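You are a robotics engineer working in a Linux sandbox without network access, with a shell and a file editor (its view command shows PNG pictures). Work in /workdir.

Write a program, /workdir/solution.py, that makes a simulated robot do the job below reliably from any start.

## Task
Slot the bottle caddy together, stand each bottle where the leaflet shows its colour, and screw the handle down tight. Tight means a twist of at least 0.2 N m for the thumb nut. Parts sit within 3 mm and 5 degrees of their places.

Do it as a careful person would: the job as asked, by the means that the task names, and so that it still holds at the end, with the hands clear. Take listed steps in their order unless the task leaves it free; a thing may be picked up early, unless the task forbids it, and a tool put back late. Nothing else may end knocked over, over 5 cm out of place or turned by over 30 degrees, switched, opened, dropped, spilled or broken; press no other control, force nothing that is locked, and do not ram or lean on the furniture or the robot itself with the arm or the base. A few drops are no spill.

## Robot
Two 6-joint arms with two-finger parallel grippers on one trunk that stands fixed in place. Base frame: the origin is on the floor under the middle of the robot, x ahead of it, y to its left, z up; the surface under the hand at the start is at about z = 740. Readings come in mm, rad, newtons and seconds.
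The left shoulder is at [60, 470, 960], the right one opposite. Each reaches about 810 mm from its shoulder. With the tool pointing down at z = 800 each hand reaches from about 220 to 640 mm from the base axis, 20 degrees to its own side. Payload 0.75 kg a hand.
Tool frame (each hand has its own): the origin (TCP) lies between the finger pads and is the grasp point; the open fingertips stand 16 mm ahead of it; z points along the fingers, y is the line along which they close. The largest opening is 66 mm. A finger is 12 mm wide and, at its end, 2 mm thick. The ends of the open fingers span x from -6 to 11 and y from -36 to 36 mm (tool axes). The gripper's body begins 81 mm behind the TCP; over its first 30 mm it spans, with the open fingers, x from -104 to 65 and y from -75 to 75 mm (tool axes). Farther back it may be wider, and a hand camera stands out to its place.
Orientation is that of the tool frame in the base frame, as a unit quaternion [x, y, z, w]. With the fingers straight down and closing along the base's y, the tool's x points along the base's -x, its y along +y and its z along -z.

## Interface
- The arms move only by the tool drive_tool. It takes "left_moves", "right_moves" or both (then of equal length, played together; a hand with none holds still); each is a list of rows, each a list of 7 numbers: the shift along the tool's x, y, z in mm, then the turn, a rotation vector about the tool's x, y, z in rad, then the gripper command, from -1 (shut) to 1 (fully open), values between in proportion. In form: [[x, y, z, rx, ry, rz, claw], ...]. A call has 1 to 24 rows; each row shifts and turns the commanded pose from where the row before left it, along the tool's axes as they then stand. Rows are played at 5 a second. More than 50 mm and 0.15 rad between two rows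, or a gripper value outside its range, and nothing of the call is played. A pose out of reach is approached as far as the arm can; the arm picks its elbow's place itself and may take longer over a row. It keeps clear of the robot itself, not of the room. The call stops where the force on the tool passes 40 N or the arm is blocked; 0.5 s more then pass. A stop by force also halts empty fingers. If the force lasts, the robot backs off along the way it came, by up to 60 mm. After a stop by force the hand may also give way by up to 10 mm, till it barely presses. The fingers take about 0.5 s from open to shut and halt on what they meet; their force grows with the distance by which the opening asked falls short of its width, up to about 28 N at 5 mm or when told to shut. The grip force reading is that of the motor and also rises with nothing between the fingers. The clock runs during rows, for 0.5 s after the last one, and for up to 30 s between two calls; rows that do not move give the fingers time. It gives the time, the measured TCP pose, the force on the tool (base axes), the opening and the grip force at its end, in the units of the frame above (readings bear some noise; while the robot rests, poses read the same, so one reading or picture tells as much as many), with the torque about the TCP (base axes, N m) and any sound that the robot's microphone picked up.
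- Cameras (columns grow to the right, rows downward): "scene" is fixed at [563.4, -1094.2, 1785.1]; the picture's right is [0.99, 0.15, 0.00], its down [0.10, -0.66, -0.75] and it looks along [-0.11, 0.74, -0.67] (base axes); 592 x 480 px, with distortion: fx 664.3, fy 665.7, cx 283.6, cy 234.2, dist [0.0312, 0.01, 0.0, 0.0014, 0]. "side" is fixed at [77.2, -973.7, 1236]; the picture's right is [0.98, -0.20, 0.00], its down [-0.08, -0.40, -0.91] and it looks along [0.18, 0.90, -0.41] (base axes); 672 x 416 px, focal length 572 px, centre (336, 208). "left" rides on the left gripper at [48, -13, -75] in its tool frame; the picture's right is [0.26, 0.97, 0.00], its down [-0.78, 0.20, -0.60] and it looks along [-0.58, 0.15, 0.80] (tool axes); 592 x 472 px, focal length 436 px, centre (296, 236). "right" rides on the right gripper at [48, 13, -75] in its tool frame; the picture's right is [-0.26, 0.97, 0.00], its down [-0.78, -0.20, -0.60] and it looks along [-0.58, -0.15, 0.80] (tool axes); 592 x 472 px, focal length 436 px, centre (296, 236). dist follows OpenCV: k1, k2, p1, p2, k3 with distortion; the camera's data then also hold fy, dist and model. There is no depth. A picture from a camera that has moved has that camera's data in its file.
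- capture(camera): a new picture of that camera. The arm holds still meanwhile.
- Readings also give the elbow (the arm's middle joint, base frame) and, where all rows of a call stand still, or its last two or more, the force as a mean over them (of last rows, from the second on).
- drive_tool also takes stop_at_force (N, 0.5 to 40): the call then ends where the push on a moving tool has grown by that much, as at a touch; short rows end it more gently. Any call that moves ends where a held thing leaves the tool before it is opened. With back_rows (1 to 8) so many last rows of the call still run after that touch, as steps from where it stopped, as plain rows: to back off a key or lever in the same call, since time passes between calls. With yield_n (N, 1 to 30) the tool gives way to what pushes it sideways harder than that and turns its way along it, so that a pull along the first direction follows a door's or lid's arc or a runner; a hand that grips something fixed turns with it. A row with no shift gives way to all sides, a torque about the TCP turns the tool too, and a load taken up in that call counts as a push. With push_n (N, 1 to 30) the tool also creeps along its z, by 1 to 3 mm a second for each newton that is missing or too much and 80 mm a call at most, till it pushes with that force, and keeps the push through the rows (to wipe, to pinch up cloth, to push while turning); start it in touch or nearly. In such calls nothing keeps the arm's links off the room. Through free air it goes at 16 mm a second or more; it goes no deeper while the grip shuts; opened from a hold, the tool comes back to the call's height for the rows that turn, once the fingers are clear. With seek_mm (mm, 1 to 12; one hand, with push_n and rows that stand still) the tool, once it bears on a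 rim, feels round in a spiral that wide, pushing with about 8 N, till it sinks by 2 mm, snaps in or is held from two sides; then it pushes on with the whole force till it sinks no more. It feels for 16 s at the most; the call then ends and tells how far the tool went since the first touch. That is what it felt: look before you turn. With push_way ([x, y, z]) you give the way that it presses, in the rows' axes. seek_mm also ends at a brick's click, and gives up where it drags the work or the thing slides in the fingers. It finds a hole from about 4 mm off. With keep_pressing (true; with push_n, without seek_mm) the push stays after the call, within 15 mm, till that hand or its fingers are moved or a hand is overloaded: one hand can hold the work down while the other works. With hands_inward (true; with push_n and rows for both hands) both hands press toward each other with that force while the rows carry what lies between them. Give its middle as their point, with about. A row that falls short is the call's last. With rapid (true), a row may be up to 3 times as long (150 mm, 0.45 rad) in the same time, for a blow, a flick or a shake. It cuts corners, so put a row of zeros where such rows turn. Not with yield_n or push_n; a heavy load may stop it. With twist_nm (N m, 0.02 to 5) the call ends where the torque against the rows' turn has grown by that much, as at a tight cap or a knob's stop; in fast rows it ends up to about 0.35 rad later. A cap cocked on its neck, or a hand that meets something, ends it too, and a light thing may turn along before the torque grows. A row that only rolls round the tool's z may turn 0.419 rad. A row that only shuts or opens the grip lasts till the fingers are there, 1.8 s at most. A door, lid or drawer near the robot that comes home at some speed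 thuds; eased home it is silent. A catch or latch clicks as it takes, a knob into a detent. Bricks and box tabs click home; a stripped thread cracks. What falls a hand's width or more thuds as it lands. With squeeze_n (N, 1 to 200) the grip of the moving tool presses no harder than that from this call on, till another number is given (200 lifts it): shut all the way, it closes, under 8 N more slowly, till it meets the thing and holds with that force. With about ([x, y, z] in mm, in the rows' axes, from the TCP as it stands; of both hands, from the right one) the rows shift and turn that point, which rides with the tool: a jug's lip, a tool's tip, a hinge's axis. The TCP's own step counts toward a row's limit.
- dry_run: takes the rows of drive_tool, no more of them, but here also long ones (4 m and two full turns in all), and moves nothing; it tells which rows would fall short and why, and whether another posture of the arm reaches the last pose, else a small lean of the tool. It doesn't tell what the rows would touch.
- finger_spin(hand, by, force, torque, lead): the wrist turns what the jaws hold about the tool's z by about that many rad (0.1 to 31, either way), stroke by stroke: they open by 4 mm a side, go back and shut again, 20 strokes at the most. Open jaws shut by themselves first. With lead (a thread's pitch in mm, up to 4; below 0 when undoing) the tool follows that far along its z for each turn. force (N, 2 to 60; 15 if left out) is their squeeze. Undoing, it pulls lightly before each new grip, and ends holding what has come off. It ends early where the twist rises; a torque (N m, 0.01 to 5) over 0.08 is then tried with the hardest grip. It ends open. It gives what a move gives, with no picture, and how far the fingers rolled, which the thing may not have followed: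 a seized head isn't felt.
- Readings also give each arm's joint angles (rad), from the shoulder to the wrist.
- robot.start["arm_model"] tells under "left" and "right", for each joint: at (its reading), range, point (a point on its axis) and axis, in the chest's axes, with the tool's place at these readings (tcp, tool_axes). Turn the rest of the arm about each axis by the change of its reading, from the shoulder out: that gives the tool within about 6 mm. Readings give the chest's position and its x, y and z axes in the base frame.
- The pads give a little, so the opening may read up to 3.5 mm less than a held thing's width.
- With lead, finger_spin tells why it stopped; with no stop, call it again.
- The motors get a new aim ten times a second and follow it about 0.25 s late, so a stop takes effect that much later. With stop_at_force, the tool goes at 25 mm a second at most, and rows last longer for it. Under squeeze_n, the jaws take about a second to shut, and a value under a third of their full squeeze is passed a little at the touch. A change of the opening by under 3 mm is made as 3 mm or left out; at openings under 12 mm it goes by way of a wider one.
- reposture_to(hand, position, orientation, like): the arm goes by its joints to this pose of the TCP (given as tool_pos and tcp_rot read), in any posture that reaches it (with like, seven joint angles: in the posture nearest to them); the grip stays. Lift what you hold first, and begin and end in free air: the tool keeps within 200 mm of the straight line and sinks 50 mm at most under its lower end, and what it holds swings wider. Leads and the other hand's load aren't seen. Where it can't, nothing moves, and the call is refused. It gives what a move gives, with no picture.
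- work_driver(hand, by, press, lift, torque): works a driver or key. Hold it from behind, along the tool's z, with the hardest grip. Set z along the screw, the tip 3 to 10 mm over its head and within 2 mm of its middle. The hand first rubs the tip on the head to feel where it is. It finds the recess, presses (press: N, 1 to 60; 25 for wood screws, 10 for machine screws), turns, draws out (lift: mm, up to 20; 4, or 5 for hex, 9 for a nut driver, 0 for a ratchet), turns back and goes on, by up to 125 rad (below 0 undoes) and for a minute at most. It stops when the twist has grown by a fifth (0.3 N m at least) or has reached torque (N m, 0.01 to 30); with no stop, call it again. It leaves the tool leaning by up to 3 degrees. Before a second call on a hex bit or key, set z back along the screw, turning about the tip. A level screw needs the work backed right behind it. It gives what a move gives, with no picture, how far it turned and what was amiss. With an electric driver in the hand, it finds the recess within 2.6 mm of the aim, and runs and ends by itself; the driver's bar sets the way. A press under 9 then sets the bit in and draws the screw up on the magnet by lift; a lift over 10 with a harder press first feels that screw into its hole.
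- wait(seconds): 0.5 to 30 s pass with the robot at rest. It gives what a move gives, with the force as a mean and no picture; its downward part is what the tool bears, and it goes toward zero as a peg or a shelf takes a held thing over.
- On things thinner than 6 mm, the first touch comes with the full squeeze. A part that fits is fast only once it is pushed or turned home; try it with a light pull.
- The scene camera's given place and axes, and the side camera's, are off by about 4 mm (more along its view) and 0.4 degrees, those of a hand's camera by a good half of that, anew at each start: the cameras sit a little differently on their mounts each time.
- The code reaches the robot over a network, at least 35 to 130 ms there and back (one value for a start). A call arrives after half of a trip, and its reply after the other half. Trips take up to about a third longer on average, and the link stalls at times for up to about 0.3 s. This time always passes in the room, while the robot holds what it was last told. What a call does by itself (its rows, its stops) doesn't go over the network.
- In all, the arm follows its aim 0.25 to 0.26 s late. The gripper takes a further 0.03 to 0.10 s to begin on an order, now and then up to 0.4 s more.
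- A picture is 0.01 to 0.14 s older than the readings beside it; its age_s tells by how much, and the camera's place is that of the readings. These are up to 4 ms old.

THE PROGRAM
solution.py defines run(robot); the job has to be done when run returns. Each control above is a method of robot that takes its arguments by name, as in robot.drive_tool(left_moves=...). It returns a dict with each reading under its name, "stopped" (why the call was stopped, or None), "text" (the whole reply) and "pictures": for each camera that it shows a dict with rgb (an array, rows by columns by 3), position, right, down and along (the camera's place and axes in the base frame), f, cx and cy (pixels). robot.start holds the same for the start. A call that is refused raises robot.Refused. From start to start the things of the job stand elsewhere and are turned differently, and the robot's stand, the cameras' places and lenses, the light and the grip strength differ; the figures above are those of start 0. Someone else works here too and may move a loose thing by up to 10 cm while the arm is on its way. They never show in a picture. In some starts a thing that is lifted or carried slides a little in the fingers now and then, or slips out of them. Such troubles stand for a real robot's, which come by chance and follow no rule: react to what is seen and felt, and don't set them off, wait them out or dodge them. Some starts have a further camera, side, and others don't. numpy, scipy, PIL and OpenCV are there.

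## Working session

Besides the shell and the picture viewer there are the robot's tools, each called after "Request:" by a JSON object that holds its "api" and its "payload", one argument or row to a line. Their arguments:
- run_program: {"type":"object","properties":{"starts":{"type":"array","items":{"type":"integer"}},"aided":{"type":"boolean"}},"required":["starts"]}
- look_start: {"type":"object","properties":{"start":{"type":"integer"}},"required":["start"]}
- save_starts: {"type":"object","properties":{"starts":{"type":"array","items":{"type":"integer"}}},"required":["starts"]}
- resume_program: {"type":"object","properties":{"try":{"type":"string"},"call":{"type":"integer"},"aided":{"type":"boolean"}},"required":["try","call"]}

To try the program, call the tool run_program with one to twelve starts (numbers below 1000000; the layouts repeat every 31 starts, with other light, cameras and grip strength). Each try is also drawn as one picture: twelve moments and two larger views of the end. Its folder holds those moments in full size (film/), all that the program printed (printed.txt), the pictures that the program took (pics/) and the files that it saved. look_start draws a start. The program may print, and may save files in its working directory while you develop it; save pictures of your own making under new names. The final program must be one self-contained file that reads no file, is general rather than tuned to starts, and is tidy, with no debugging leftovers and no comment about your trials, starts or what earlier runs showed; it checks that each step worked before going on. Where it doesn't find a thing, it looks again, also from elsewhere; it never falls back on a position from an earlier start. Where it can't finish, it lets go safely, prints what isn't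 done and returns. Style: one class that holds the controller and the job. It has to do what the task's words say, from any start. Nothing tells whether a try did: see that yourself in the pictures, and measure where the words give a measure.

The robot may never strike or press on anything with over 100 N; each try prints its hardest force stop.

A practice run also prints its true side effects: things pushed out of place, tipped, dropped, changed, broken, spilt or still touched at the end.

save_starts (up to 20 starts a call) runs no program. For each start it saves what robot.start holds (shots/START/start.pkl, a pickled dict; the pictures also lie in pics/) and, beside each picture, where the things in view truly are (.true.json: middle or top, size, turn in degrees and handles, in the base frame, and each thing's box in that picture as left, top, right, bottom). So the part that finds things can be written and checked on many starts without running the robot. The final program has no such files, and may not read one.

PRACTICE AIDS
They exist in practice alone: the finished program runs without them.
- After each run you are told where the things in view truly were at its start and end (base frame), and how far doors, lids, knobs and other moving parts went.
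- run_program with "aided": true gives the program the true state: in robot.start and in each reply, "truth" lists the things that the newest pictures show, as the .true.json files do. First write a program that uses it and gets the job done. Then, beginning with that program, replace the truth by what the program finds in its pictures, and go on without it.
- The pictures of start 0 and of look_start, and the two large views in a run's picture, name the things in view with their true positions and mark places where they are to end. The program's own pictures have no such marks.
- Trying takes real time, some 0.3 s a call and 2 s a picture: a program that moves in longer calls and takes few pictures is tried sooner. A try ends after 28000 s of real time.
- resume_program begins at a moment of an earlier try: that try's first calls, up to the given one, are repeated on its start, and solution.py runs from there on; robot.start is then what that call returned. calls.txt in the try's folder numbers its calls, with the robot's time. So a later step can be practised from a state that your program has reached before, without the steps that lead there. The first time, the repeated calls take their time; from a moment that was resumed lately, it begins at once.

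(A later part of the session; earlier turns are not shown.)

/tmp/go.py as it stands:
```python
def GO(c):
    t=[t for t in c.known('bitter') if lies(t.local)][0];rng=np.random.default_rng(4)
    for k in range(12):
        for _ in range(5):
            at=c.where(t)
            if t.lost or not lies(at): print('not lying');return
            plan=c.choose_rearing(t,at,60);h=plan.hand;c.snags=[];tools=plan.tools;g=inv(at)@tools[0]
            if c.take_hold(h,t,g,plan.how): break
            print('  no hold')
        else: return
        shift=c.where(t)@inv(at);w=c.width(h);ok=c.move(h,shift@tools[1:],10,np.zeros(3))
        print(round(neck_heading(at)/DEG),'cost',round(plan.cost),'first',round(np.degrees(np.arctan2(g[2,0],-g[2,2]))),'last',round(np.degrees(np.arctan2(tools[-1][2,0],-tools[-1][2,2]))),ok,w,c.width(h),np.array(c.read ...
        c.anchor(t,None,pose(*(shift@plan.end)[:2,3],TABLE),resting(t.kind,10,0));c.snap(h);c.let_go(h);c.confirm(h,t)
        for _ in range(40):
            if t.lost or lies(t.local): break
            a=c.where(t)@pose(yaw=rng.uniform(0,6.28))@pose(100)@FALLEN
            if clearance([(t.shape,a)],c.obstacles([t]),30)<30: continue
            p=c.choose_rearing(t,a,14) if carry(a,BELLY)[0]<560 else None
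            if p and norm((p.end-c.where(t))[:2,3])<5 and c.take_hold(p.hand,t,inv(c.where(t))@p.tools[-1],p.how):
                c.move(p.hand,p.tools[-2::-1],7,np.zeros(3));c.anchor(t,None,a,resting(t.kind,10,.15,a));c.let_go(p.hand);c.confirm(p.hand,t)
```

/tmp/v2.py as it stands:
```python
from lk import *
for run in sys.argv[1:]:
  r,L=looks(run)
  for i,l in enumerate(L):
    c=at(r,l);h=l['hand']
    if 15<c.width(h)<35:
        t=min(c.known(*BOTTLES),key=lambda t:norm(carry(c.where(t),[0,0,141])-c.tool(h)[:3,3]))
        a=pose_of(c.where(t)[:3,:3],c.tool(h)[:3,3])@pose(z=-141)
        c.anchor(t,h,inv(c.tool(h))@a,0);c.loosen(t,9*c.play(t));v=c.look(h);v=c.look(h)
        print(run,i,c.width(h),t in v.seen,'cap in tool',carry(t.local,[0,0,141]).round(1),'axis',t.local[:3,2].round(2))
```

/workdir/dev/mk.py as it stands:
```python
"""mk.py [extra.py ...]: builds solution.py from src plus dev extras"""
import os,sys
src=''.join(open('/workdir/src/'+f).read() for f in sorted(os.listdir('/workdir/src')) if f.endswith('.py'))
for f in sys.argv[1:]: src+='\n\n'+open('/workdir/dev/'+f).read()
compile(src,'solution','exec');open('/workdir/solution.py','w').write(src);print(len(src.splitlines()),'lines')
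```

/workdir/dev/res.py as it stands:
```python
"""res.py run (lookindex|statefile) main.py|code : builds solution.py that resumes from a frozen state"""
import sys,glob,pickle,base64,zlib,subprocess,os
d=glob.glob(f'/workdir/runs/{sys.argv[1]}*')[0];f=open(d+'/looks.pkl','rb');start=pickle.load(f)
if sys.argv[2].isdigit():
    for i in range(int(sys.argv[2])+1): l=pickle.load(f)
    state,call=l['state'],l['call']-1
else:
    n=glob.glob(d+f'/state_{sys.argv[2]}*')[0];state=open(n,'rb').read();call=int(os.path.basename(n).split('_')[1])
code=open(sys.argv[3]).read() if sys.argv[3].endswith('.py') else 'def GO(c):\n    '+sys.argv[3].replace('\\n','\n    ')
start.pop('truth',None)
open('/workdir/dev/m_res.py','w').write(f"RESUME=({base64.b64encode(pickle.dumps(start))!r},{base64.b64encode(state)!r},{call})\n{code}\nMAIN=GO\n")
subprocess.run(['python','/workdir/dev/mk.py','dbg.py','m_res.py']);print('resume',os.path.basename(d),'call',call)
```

```bash
cd /workdir && sed -i 's/@pose(100)@FALLEN/@pose(108)@FALLEN/' /tmp/go.py; dev/py res.py 054_start330 247 /tmp/go.py
```

```text
2694 lines
resume 054_start330 call 627
```

Request:
{"api": "resume_program", "payload": {
  "try": "054_start330",
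  "call": 627,
  "aided": true
}}

```text
start 330: the program ran to its end; ended at 1188 s after 52 calls; force stops 0; side effects: hb stubby bitter was dropped, not set down; hb stubby bitter was dropped, not set down; hb stubby cider was dropped, not set down; picture: runs/062_start330/film.png
truly, at the start (base frame, mm): caddy frame middle [431.0, -19.0, 834.0], turned 155.0 degrees; side board middle [311.0, 311.0, 779.0], turned -98.0 degrees; side board middle [349.0, 306.0, 779.0], turned -98.0 degrees; middle board middle [386.0, 300.0, 779.0], turned -98.0 degrees; cross board middle [424.0, 295.0, 779.0], turned -98.0 degrees; cross board middle [462.0, 290.0, 779.0], turned -98.0 degrees; bitter stubby bottle middle [656.0, -183.0, 812.0], turned -34.0 degrees; bitter stubby bottle middle [508.0, -264.0, 812.0], turned -146.0 degrees; cider stubby bottle middle [353.0, -437.0, 812.0], turned 174.0 degrees; cider stubby bottle middle [362.0, -344.0, 812.0], turned 86.0 degrees; ginger stubby bottle middle [363.0, -221.0, 812.0], turned 52.0 degrees; ginger stubby bottle middle [559.0, -437.0, 812.0], turned -80.0 degrees; handle bar middle [626.0, 276.0, 747.0], turned 123.0 degrees; thumb nut middle [560.0, 142.0, 747.0], turned -69.0 degrees; thumb nut middle [377.0, 166.0, 747.0], turned 75.0 degrees; board stand middle [386.0, 300.0, 751.0], turned -98.0 degrees
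truly, at the end (base frame, mm): caddy frame middle [376.0, -39.0, 834.0], turned 172.0 degrees; side board middle [385.0, 28.0, 783.0], turned -8.0 degrees; side board middle [367.0, -106.0, 783.0], turned -8.0 degrees; middle board middle [376.0, -40.0, 783.0], turned -8.0 degrees; cross board middle [410.0, -44.0, 783.0], turned -98.0 degrees; cross board middle [343.0, -35.0, 783.0], turned -98.0 degrees; bitter stubby bottle middle [508.0, -238.0, 812.0], turned -24.0 degrees; bitter stubby bottle middle [449.0, -14.0, 824.0], turned -71.0 degrees; cider stubby bottle middle [381.0, -6.0, 824.0], turned 136.0 degrees; cider stubby bottle middle [373.0, -74.0, 824.0], turned 154.0 degrees; ginger stubby bottle middle [358.0, -223.0, 812.0], turned 48.0 degrees; ginger stubby bottle middle [559.0, -437.0, 812.0], turned -80.0 degrees; handle bar middle [626.0, 276.0, 747.0], turned 123.0 degrees; thumb nut middle [560.0, 142.0, 747.0], turned -69.0 degrees; thumb nut middle [377.0, 166.0, 747.0], turned 75.0 degrees; board stand middle [385.0, 301.0, 751.0], turned -98.0 degrees
-103 cost 9 first 120 last 25 True 27.0 27.0 [-2.8 -1.4  9.1]
62 cost 9 first -120 last -40 True 27.0 27.0 [2.5 1.7 0.3]
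61 cost 12 first -120 last -40 True 27.0 25.9 [4.  2.7 0.1]
not lying
bottles 0.8,-0.4|0.4,-0.6  1.0,-0.7|1.9,-1.1  0.2,0.9|0.8,0.9 twists []
calls 679 looks 13 cpu 9
```

```bash
cd /workdir && dev/py /tmp/v2.py 062; python dev/mk.py
```

```text
062 1 27.0 True cap in tool [-2.3 -0.2  5.2] axis [ 0.42 -0.02 -0.91]
062 6 27.0 True cap in tool [ 5.8  0.  -0.5] axis [-0.65 -0.01 -0.76]
062 11 25.9 True cap in tool [ 8.3  0.1 -2. ] axis [-0.64 -0.   -0.77]
2571 lines
```

```bash
cd /workdir && python dev/mk.py && rm -rf dev/src_bak9 && cp -r src dev/src_bak9 && cp solution.py dev/solution_v9.py && md5sum solution.py && tail -4 solution.py
```

```text
2571 lines
efe7d48385dce28dce37b5cf5372940b  solution.py


def run(robot):
    Caddy(robot).work()
```

Request:
{"api": "run_program", "payload": {
  "starts": [331,332,333,334,335,336,337,382]
}}

```text
start 331: the program ran to its end; ended at 1411 s after 865 calls; force stops 0; side effects: none; picture: runs/063_start331/film.png
truly, at the start (base frame, mm): caddy frame middle [501.0, 1.0, 834.0], turned -164.0 degrees; side board middle [334.0, 264.0, 779.0], turned -112.0 degrees; side board middle [370.0, 250.0, 779.0], turned -112.0 degrees; middle board middle [405.0, 236.0, 779.0], turned -112.0 degrees; cross board middle [440.0, 221.0, 779.0], turned -112.0 degrees; cross board middle [475.0, 207.0, 779.0], turned -112.0 degrees; bitter stubby bottle middle [362.0, -429.0, 812.0], turned 69.0 degrees; bitter stubby bottle middle [577.0, -442.0, 812.0], turned 89.0 degrees; cider stubby bottle middle [588.0, -318.0, 812.0], turned 123.0 degrees; cider stubby bottle middle [457.0, -299.0, 812.0], turned -71.0 degrees; ginger stubby bottle middle [308.0, 3.0, 812.0], turned -1.0 degrees; ginger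 stubby bottle middle [320.0, -328.0, 812.0], turned -117.0 degrees; handle bar middle [544.0, 268.0, 747.0], turned -88.0 degrees; thumb nut middle [344.0, -221.0, 747.0], turned 59.0 degrees; thumb nut middle [257.0, 185.0, 747.0], turned 54.0 degrees; board stand middle [405.0, 236.0, 751.0], turned -112.0 degrees
truly, at the end (base frame, mm): caddy frame middle [329.0, -61.0, 834.0], turned -80.0 degrees; side board middle [261.0, -73.0, 783.0], turned -80.0 degrees; side board middle [395.0, -49.0, 783.0], turned -80.0 degrees; middle board middle [328.0, -61.0, 783.0], turned -80.0 degrees; cross board middle [335.0, -95.0, 783.0], turned 10.0 degrees; cross board middle [323.0, -27.0, 783.0], turned 10.0 degrees; bitter stubby bottle middle [374.0, -121.0, 824.0], turned 153.0 degrees; bitter stubby bottle middle [284.0, 1.0, 824.0], turned -172.0 degrees; cider stubby bottle middle [296.0, -66.0, 824.0], turned 169.0 degrees; cider stubby bottle middle [362.0, -54.0, 824.0], turned -32.0 degrees; ginger stubby bottle middle [306.0, -133.0, 824.0], turned -36.0 degrees; ginger stubby bottle middle [351.0, 13.0, 824.0], turned -48.0 degrees; handle bar middle [328.0, -61.0, 912.0], turned -80.0 degrees; thumb nut middle [348.0, -170.0, 927.0], turned -133.0 degrees; thumb nut middle [309.0, 49.0, 927.0], turned -67.0 degrees; board stand middle [405.0, 236.0, 751.0], turned -112.0 degrees
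The caddy is assembled, filled and screwed tight.

start 332: the program ran to its end; ended at 1417 s after 859 calls; force stops 0; side effects: none; picture: runs/063_start332/film.png
truly, at the start (base frame, mm): caddy frame middle [471.0, 131.0, 834.0], turned 112.0 degrees; side board middle [273.0, 401.0, 779.0], turned -76.0 degrees; side board middle [309.0, 410.0, 779.0], turned -76.0 degrees; middle board middle [346.0, 420.0, 779.0], turned -76.0 degrees; cross board middle [383.0, 429.0, 779.0], turned -76.0 degrees; cross board middle [420.0, 438.0, 779.0], turned -76.0 degrees; bitter stubby bottle middle [478.0, -274.0, 812.0], turned 163.0 degrees; bitter stubby bottle middle [729.0, -220.0, 812.0], turned -30.0 degrees; cider stubby bottle middle [616.0, -402.0, 812.0], turned 114.0 degrees; cider stubby bottle middle [599.0, -195.0, 812.0], turned 71.0 degrees; ginger stubby bottle middle [502.0, -57.0, 812.0], turned 145.0 degrees; ginger stubby bottle middle [604.0, -72.0, 812.0], turned 73.0 degrees; handle bar middle [533.0, 439.0, 747.0], turned 76.0 degrees; thumb nut middle [677.0, 320.0, 747.0], turned 98.0 degrees; thumb nut middle [389.0, 286.0, 747.0], turned 128.0 degrees; board stand middle [346.0, 420.0, 751.0], turned -76.0 degrees
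truly, at the end (base frame, mm): caddy frame middle [409.0, -48.0, 834.0], turned 100.0 degrees; side board middle [342.0, -59.0, 783.0], turned 100.0 degrees; side board middle [476.0, -37.0, 783.0], turned -80.0 degrees; middle board middle [408.0, -48.0, 783.0], turned -81.0 degrees; cross board middle [403.0, -15.0, 783.0], turned -170.0 degrees; cross board middle [415.0, -82.0, 783.0], turned 9.0 degrees; bitter stubby bottle middle [453.0, -109.0, 824.0], turned -127.0 degrees; bitter stubby bottle middle [364.0, 14.0, 824.0], turned 7.0 degrees; cider stubby bottle middle [442.0, -42.0, 824.0], turned 156.0 degrees; cider stubby bottle middle [374.0, -53.0, 824.0], turned 111.0 degrees; ginger stubby bottle middle [431.0, 24.0, 824.0], turned -174.0 degrees; ginger stubby bottle middle [387.0, -120.0, 824.0], turned 39.0 degrees; handle bar middle [409.0, -48.0, 912.0], turned 99.0 degrees; thumb nut middle [427.0, -157.0, 927.0], turned -8.0 degrees; thumb nut middle [390.0, 62.0, 927.0], turned 49.0 degrees; board stand middle [347.0, 420.0, 751.0], turned -76.0 degrees
The caddy is assembled, filled and screwed tight.

start 333: the program ran to its end; ended at 1832 s after 1080 calls; force stops 0; side effects: none; picture: runs/063_start333/film.png
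truly, at the start (base frame, mm): caddy frame middle [597.0, -43.0, 834.0], turned 12.0 degrees; side board middle [343.0, 158.0, 779.0], turned -75.0 degrees; side board middle [380.0, 168.0, 779.0], turned -75.0 degrees; middle board middle [417.0, 178.0, 779.0], turned -75.0 degrees; cross board middle [453.0, 188.0, 779.0], turned -75.0 degrees; cross board middle [490.0, 198.0, 779.0], turned -75.0 degrees; bitter stubby bottle middle [464.0, -306.0, 812.0], turned 142.0 degrees; bitter stubby bottle middle [694.0, -224.0, 812.0], turned -142.0 degrees; cider stubby bottle middle [564.0, -212.0, 812.0], turned 172.0 degrees; cider stubby bottle middle [663.0, -465.0, 812.0], turned -95.0 degrees; ginger stubby bottle middle [405.0, -144.0, 812.0], turned 168.0 degrees; ginger stubby bottle middle [439.0, -508.0, 812.0], turned -74.0 degrees; handle bar middle [558.0, 312.0, 747.0], turned 90.0 degrees; thumb nut middle [358.0, 11.0, 747.0], turned -129.0 degrees; thumb nut middle [559.0, 128.0, 747.0], turned 157.0 degrees; board stand middle [417.0, 178.0, 751.0], turned -75.0 degrees
truly, at the end (base frame, mm): caddy frame middle [375.0, -47.0, 834.0], turned 99.0 degrees; side board middle [308.0, -57.0, 783.0], turned -82.0 degrees; side board middle [442.0, -37.0, 783.0], turned -81.0 degrees; middle board middle [375.0, -47.0, 783.0], turned -81.0 degrees; cross board middle [370.0, -14.0, 783.0], turned 8.0 degrees; cross board middle [380.0, -81.0, 783.0], turned 8.0 degrees; bitter stubby bottle middle [419.0, -109.0, 824.0], turned -154.0 degrees; bitter stubby bottle middle [334.0, 16.0, 824.0], turned -59.0 degrees; cider stubby bottle middle [408.0, -42.0, 824.0], turned -134.0 degrees; cider stubby bottle middle [341.0, -52.0, 824.0], turned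 -74.0 degrees; ginger stubby bottle middle [352.0, -120.0, 824.0], turned 135.0 degrees; ginger stubby bottle middle [400.0, 24.0, 824.0], turned -36.0 degrees; handle bar middle [375.0, -48.0, 912.0], turned 98.0 degrees; thumb nut middle [392.0, -157.0, 927.0], turned 56.0 degrees; thumb nut middle [359.0, 63.0, 927.0], turned 82.0 degrees
Trouble: the bitter slipped out of the right hand
The caddy is assembled, filled and screwed tight.

start 334: the program ran to its end; ended at 1528 s after 937 calls; force stops 0; side effects: none; picture: runs/063_start334/film.png
truly, at the start (base frame, mm): caddy frame middle [529.0, 130.0, 834.0], turned 4.0 degrees; side board middle [345.0, 358.0, 779.0], turned -86.0 degrees; side board middle [383.0, 361.0, 779.0], turned -86.0 degrees; middle board middle [421.0, 364.0, 779.0], turned -86.0 degrees; cross board middle [458.0, 367.0, 779.0], turned -86.0 degrees; cross board middle [496.0, 370.0, 779.0], turned -86.0 degrees; bitter stubby bottle middle [521.0, -281.0, 812.0], turned -143.0 degrees; bitter stubby bottle middle [410.0, -253.0, 812.0], turned 2.0 degrees; cider stubby bottle middle [318.0, -330.0, 812.0], turned -25.0 degrees; cider stubby bottle middle [423.0, -67.0, 812.0], turned -144.0 degrees; ginger stubby bottle middle [327.0, -145.0, 812.0], turned 83.0 degrees; ginger stubby bottle middle [313.0, -24.0, 812.0], turned 164.0 degrees; handle bar middle [555.0, 470.0, 747.0], turned -89.0 degrees; thumb nut middle [303.0, 178.0, 747.0], turned -120.0 degrees; thumb nut middle [516.0, -173.0, 747.0], turned -12.0 degrees; board stand middle [421.0, 364.0, 751.0], turned -86.0 degrees
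truly, at the end (base frame, mm): caddy frame middle [345.0, -46.0, 834.0], turned 85.0 degrees; side board middle [413.0, -53.0, 783.0], turned 85.0 degrees; middle board middle [345.0, -46.0, 783.0], turned 85.0 degrees; cross board middle [342.0, -80.0, 783.0], turned -5.0 degrees; cross board middle [348.0, -13.0, 783.0], turned -5.0 degrees; bitter stubby bottle middle [373.0, -116.0, 824.0], turned -73.0 degrees; bitter stubby bottle middle [317.0, 26.0, 824.0], turned 85.0 degrees; cider stubby bottle middle [378.0, -49.0, 824.0], turned 14.0 degrees; cider stubby bottle middle [311.0, -42.0, 824.0], turned -135.0 degrees; ginger stubby bottle middle [386.0, 19.0, 824.0], turned 136.0 degrees; ginger stubby bottle middle [304.0, -110.0, 824.0], turned 108.0 degrees; handle bar middle [344.0, -47.0, 912.0], turned -95.0 degrees; thumb nut middle [355.0, 65.0, 927.0], turned 139.0 degrees; thumb nut middle [335.0, -156.0, 927.0], turned 66.0 degrees; board stand middle [419.0, 364.0, 751.0], turned -86.0 degrees
Trouble: the cider slipped out of the right hand
The caddy is assembled, filled and screwed tight.

start 335: the program ran to its end; ended at 1370 s after 811 calls; force stops 0; side effects: none; picture: runs/063_start335/film.png
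truly, at the start (base frame, mm): caddy frame middle [549.0, -40.0, 834.0], turned -5.0 degrees; side board middle [233.0, 356.0, 779.0], turned -86.0 degrees; side board middle [271.0, 359.0, 779.0], turned -86.0 degrees; middle board middle [308.0, 361.0, 779.0], turned -86.0 degrees; cross board middle [346.0, 364.0, 779.0], turned -86.0 degrees; cross board middle [384.0, 367.0, 779.0], turned -86.0 degrees; bitter stubby bottle middle [339.0, -63.0, 812.0], turned -141.0 degrees; bitter stubby bottle middle [604.0, -211.0, 812.0], turned 41.0 degrees; cider stubby bottle middle [311.0, -260.0, 812.0], turned -80.0 degrees; cider stubby bottle middle [310.0, -175.0, 812.0], turned -154.0 degrees; ginger stubby bottle middle [270.0, 134.0, 812.0], turned 163.0 degrees; ginger stubby bottle middle [464.0, -334.0, 812.0], turned -27.0 degrees; handle bar middle [542.0, 318.0, 747.0], turned -124.0 degrees; thumb nut middle [568.0, 167.0, 747.0], turned -76.0 degrees; thumb nut middle [340.0, 85.0, 747.0], turned -9.0 degrees; board stand middle [308.0, 361.0, 751.0], turned -86.0 degrees
truly, at the end (base frame, mm): caddy frame middle [354.0, -27.0, 834.0], turned -63.0 degrees; side board middle [293.0, -58.0, 783.0], turned 117.0 degrees; side board middle [414.0, 3.0, 783.0], turned 117.0 degrees; middle board middle [354.0, -27.0, 783.0], turned -63.0 degrees; cross board middle [338.0, 4.0, 783.0], turned -153.0 degrees; cross board middle [370.0, -58.0, 783.0], turned -153.0 degrees; bitter stubby bottle middle [415.0, -73.0, 824.0], turned -54.0 degrees; bitter stubby bottle middle [293.0, 19.0, 824.0], turned 127.0 degrees; cider stubby bottle middle [385.0, -11.0, 824.0], turned -38.0 degrees; cider stubby bottle middle [325.0, -42.0, 824.0], turned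 -112.0 degrees; ginger stubby bottle middle [354.0, 48.0, 824.0], turned 145.0 degrees; ginger stubby bottle middle [354.0, -103.0, 824.0], turned -44.0 degrees; handle bar middle [355.0, -27.0, 912.0], turned 117.0 degrees; thumb nut middle [404.0, -126.0, 927.0], turned -145.0 degrees; thumb nut middle [304.0, 72.0, 927.0], turned -87.0 degrees; board stand middle [308.0, 362.0, 751.0], turned -85.0 degrees
The caddy is assembled, filled and screwed tight.

start 336: the program ran to its end; ended at 1278 s after 783 calls; force stops 0; side effects: none; picture: runs/063_start336/film.png
truly, at the start (base frame, mm): caddy frame middle [488.0, 69.0, 834.0], turned -16.0 degrees; side board middle [450.0, 305.0, 779.0], turned -94.0 degrees; side board middle [488.0, 302.0, 779.0], turned -94.0 degrees; middle board middle [526.0, 300.0, 779.0], turned -94.0 degrees; cross board middle [564.0, 297.0, 779.0], turned -94.0 degrees; cross board middle [602.0, 295.0, 779.0], turned -94.0 degrees; bitter stubby bottle middle [299.0, -364.0, 812.0], turned -110.0 degrees; bitter stubby bottle middle [525.0, -100.0, 812.0], turned 72.0 degrees; cider stubby bottle middle [588.0, -327.0, 812.0], turned 128.0 degrees; cider stubby bottle middle [312.0, -199.0, 812.0], turned 161.0 degrees; ginger stubby bottle middle [503.0, -410.0, 812.0], turned -105.0 degrees; ginger stubby bottle middle [464.0, -198.0, 812.0], turned 92.0 degrees; handle bar middle [684.0, 281.0, 747.0], turned 90.0 degrees; thumb nut middle [285.0, -116.0, 747.0], turned -11.0 degrees; thumb nut middle [380.0, -121.0, 747.0], turned 28.0 degrees; board stand middle [526.0, 300.0, 751.0], turned -94.0 degrees
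truly, at the end (base frame, mm): caddy frame middle [331.0, -158.0, 834.0], turned 77.0 degrees; side board middle [264.0, -143.0, 783.0], turned 77.0 degrees; side board middle [397.0, -173.0, 783.0], turned 77.0 degrees; middle board middle [331.0, -158.0, 783.0], turned 77.0 degrees; cross board middle [338.0, -125.0, 783.0], turned -13.0 degrees; cross board middle [323.0, -192.0, 783.0], turned -13.0 degrees; bitter stubby bottle middle [348.0, -231.0, 824.0], turned -47.0 degrees; bitter stubby bottle middle [313.0, -83.0, 824.0], turned 136.0 degrees; cider stubby bottle middle [297.0, -151.0, 824.0], turned 146.0 degrees; cider stubby bottle middle [364.0, -164.0, 824.0], turned 179.0 degrees; ginger stubby bottle middle [379.0, -99.0, 824.0], turned 3.0 degrees; ginger stubby bottle middle [283.0, -217.0, 824.0], turned 35.0 degrees; handle bar middle [331.0, -159.0, 912.0], turned 77.0 degrees; thumb nut middle [355.0, -50.0, 927.0], turned 62.0 degrees; thumb nut middle [306.0, -266.0, 927.0], turned 49.0 degrees
The caddy is assembled, filled and screwed tight.

start 337: the program ran to its end; ended at 1284 s after 768 calls; force stops 0; side effects: none; picture: runs/063_start337/film.png
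truly, at the start (base frame, mm): caddy frame middle [540.0, 119.0, 834.0], turned -15.0 degrees; side board middle [380.0, 400.0, 779.0], turned -104.0 degrees; side board middle [417.0, 391.0, 779.0], turned -104.0 degrees; middle board middle [453.0, 381.0, 779.0], turned -104.0 degrees; cross board middle [490.0, 372.0, 779.0], turned -104.0 degrees; cross board middle [527.0, 362.0, 779.0], turned -104.0 degrees; bitter stubby bottle middle [553.0, -117.0, 812.0], turned 101.0 degrees; bitter stubby bottle middle [423.0, -297.0, 812.0], turned 116.0 degrees; cider stubby bottle middle [654.0, -90.0, 812.0], turned 62.0 degrees; cider stubby bottle middle [541.0, -348.0, 812.0], turned 149.0 degrees; ginger stubby bottle middle [388.0, -44.0, 812.0], turned 172.0 degrees; ginger stubby bottle middle [500.0, -210.0, 812.0], turned -94.0 degrees; handle bar middle [688.0, 429.0, 747.0], turned 97.0 degrees; thumb nut middle [322.0, 215.0, 747.0], turned -26.0 degrees; thumb nut middle [301.0, 347.0, 747.0], turned -24.0 degrees; board stand middle [453.0, 381.0, 751.0], turned -104.0 degrees
truly, at the end (base frame, mm): caddy frame middle [363.0, -74.0, 834.0], turned 91.0 degrees; side board middle [432.0, -73.0, 783.0], turned 91.0 degrees; side board middle [295.0, -75.0, 783.0], turned 91.0 degrees; middle board middle [363.0, -74.0, 783.0], turned 91.0 degrees; cross board middle [364.0, -108.0, 783.0], turned 1.0 degrees; cross board middle [363.0, -40.0, 783.0], turned -179.0 degrees; bitter stubby bottle middle [328.0, -7.0, 824.0], turned -168.0 degrees; bitter stubby bottle middle [398.0, -142.0, 824.0], turned -168.0 degrees; cider stubby bottle middle [329.0, -74.0, 824.0], turned 4.0 degrees; cider stubby bottle middle [398.0, -74.0, 824.0], turned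 -165.0 degrees; ginger stubby bottle middle [330.0, -142.0, 824.0], turned 128.0 degrees; ginger stubby bottle middle [396.0, -5.0, 824.0], turned -34.0 degrees; handle bar middle [363.0, -75.0, 912.0], turned 91.0 degrees; thumb nut middle [362.0, 37.0, 927.0], turned -123.0 degrees; thumb nut middle [365.0, -185.0, 927.0], turned 68.0 degrees; board stand middle [454.0, 381.0, 751.0], turned -104.0 degrees
The caddy is assembled, filled and screwed tight.

start 382: the program ran to its end; ended at 1653 s after 924 calls; force stops 0; side effects: none; picture: runs/063_start382/film.png
truly, at the start (base frame, mm): caddy frame middle [544.0, -16.0, 834.0], turned -166.0 degrees; side board middle [420.0, 315.0, 779.0], turned -116.0 degrees; side board middle [454.0, 298.0, 779.0], turned -116.0 degrees; middle board middle [488.0, 282.0, 779.0], turned -116.0 degrees; cross board middle [523.0, 265.0, 779.0], turned -116.0 degrees; cross board middle [557.0, 248.0, 779.0], turned -116.0 degrees; bitter stubby bottle middle [606.0, -218.0, 812.0], turned 76.0 degrees; bitter stubby bottle middle [304.0, -318.0, 812.0], turned 34.0 degrees; cider stubby bottle middle [308.0, -421.0, 812.0], turned 54.0 degrees; cider stubby bottle middle [564.0, -321.0, 812.0], turned -147.0 degrees; ginger stubby bottle middle [351.0, 96.0, 812.0], turned -43.0 degrees; ginger stubby bottle middle [340.0, -209.0, 812.0], turned -133.0 degrees; handle bar middle [715.0, 300.0, 747.0], turned 88.0 degrees; thumb nut middle [489.0, -181.0, 747.0], turned 78.0 degrees; thumb nut middle [412.0, -155.0, 747.0], turned 175.0 degrees; board stand middle [488.0, 282.0, 751.0], turned -116.0 degrees
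truly, at the end (base frame, mm): caddy frame middle [359.0, -130.0, 834.0], turned 147.0 degrees; side board middle [322.0, -187.0, 783.0], turned -33.0 degrees; side board middle [396.0, -73.0, 783.0], turned -33.0 degrees; middle board middle [359.0, -130.0, 783.0], turned -33.0 degrees; cross board middle [388.0, -149.0, 783.0], turned -123.0 degrees; cross board middle [331.0, -111.0, 783.0], turned 57.0 degrees; bitter stubby bottle middle [284.0, -121.0, 824.0], turned -178.0 degrees; bitter stubby bottle middle [436.0, -138.0, 824.0], turned -4.0 degrees; cider stubby bottle middle [378.0, -101.0, 824.0], turned 94.0 degrees; cider stubby bottle middle [341.0, -157.0, 824.0], turned -106.0 degrees; ginger stubby bottle middle [397.0, -194.0, 824.0], turned -108.0 degrees; ginger stubby bottle middle [322.0, -63.0, 824.0], turned -117.0 degrees; handle bar middle [360.0, -130.0, 912.0], turned 147.0 degrees; thumb nut middle [267.0, -69.0, 927.0], turned 34.0 degrees; thumb nut middle [452.0, -191.0, 927.0], turned 10.0 degrees
Trouble: the bitter slipped out of the right hand
Trouble: no hand can take the handle to its place
The caddy is assembled, filled and screwed tight.
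```

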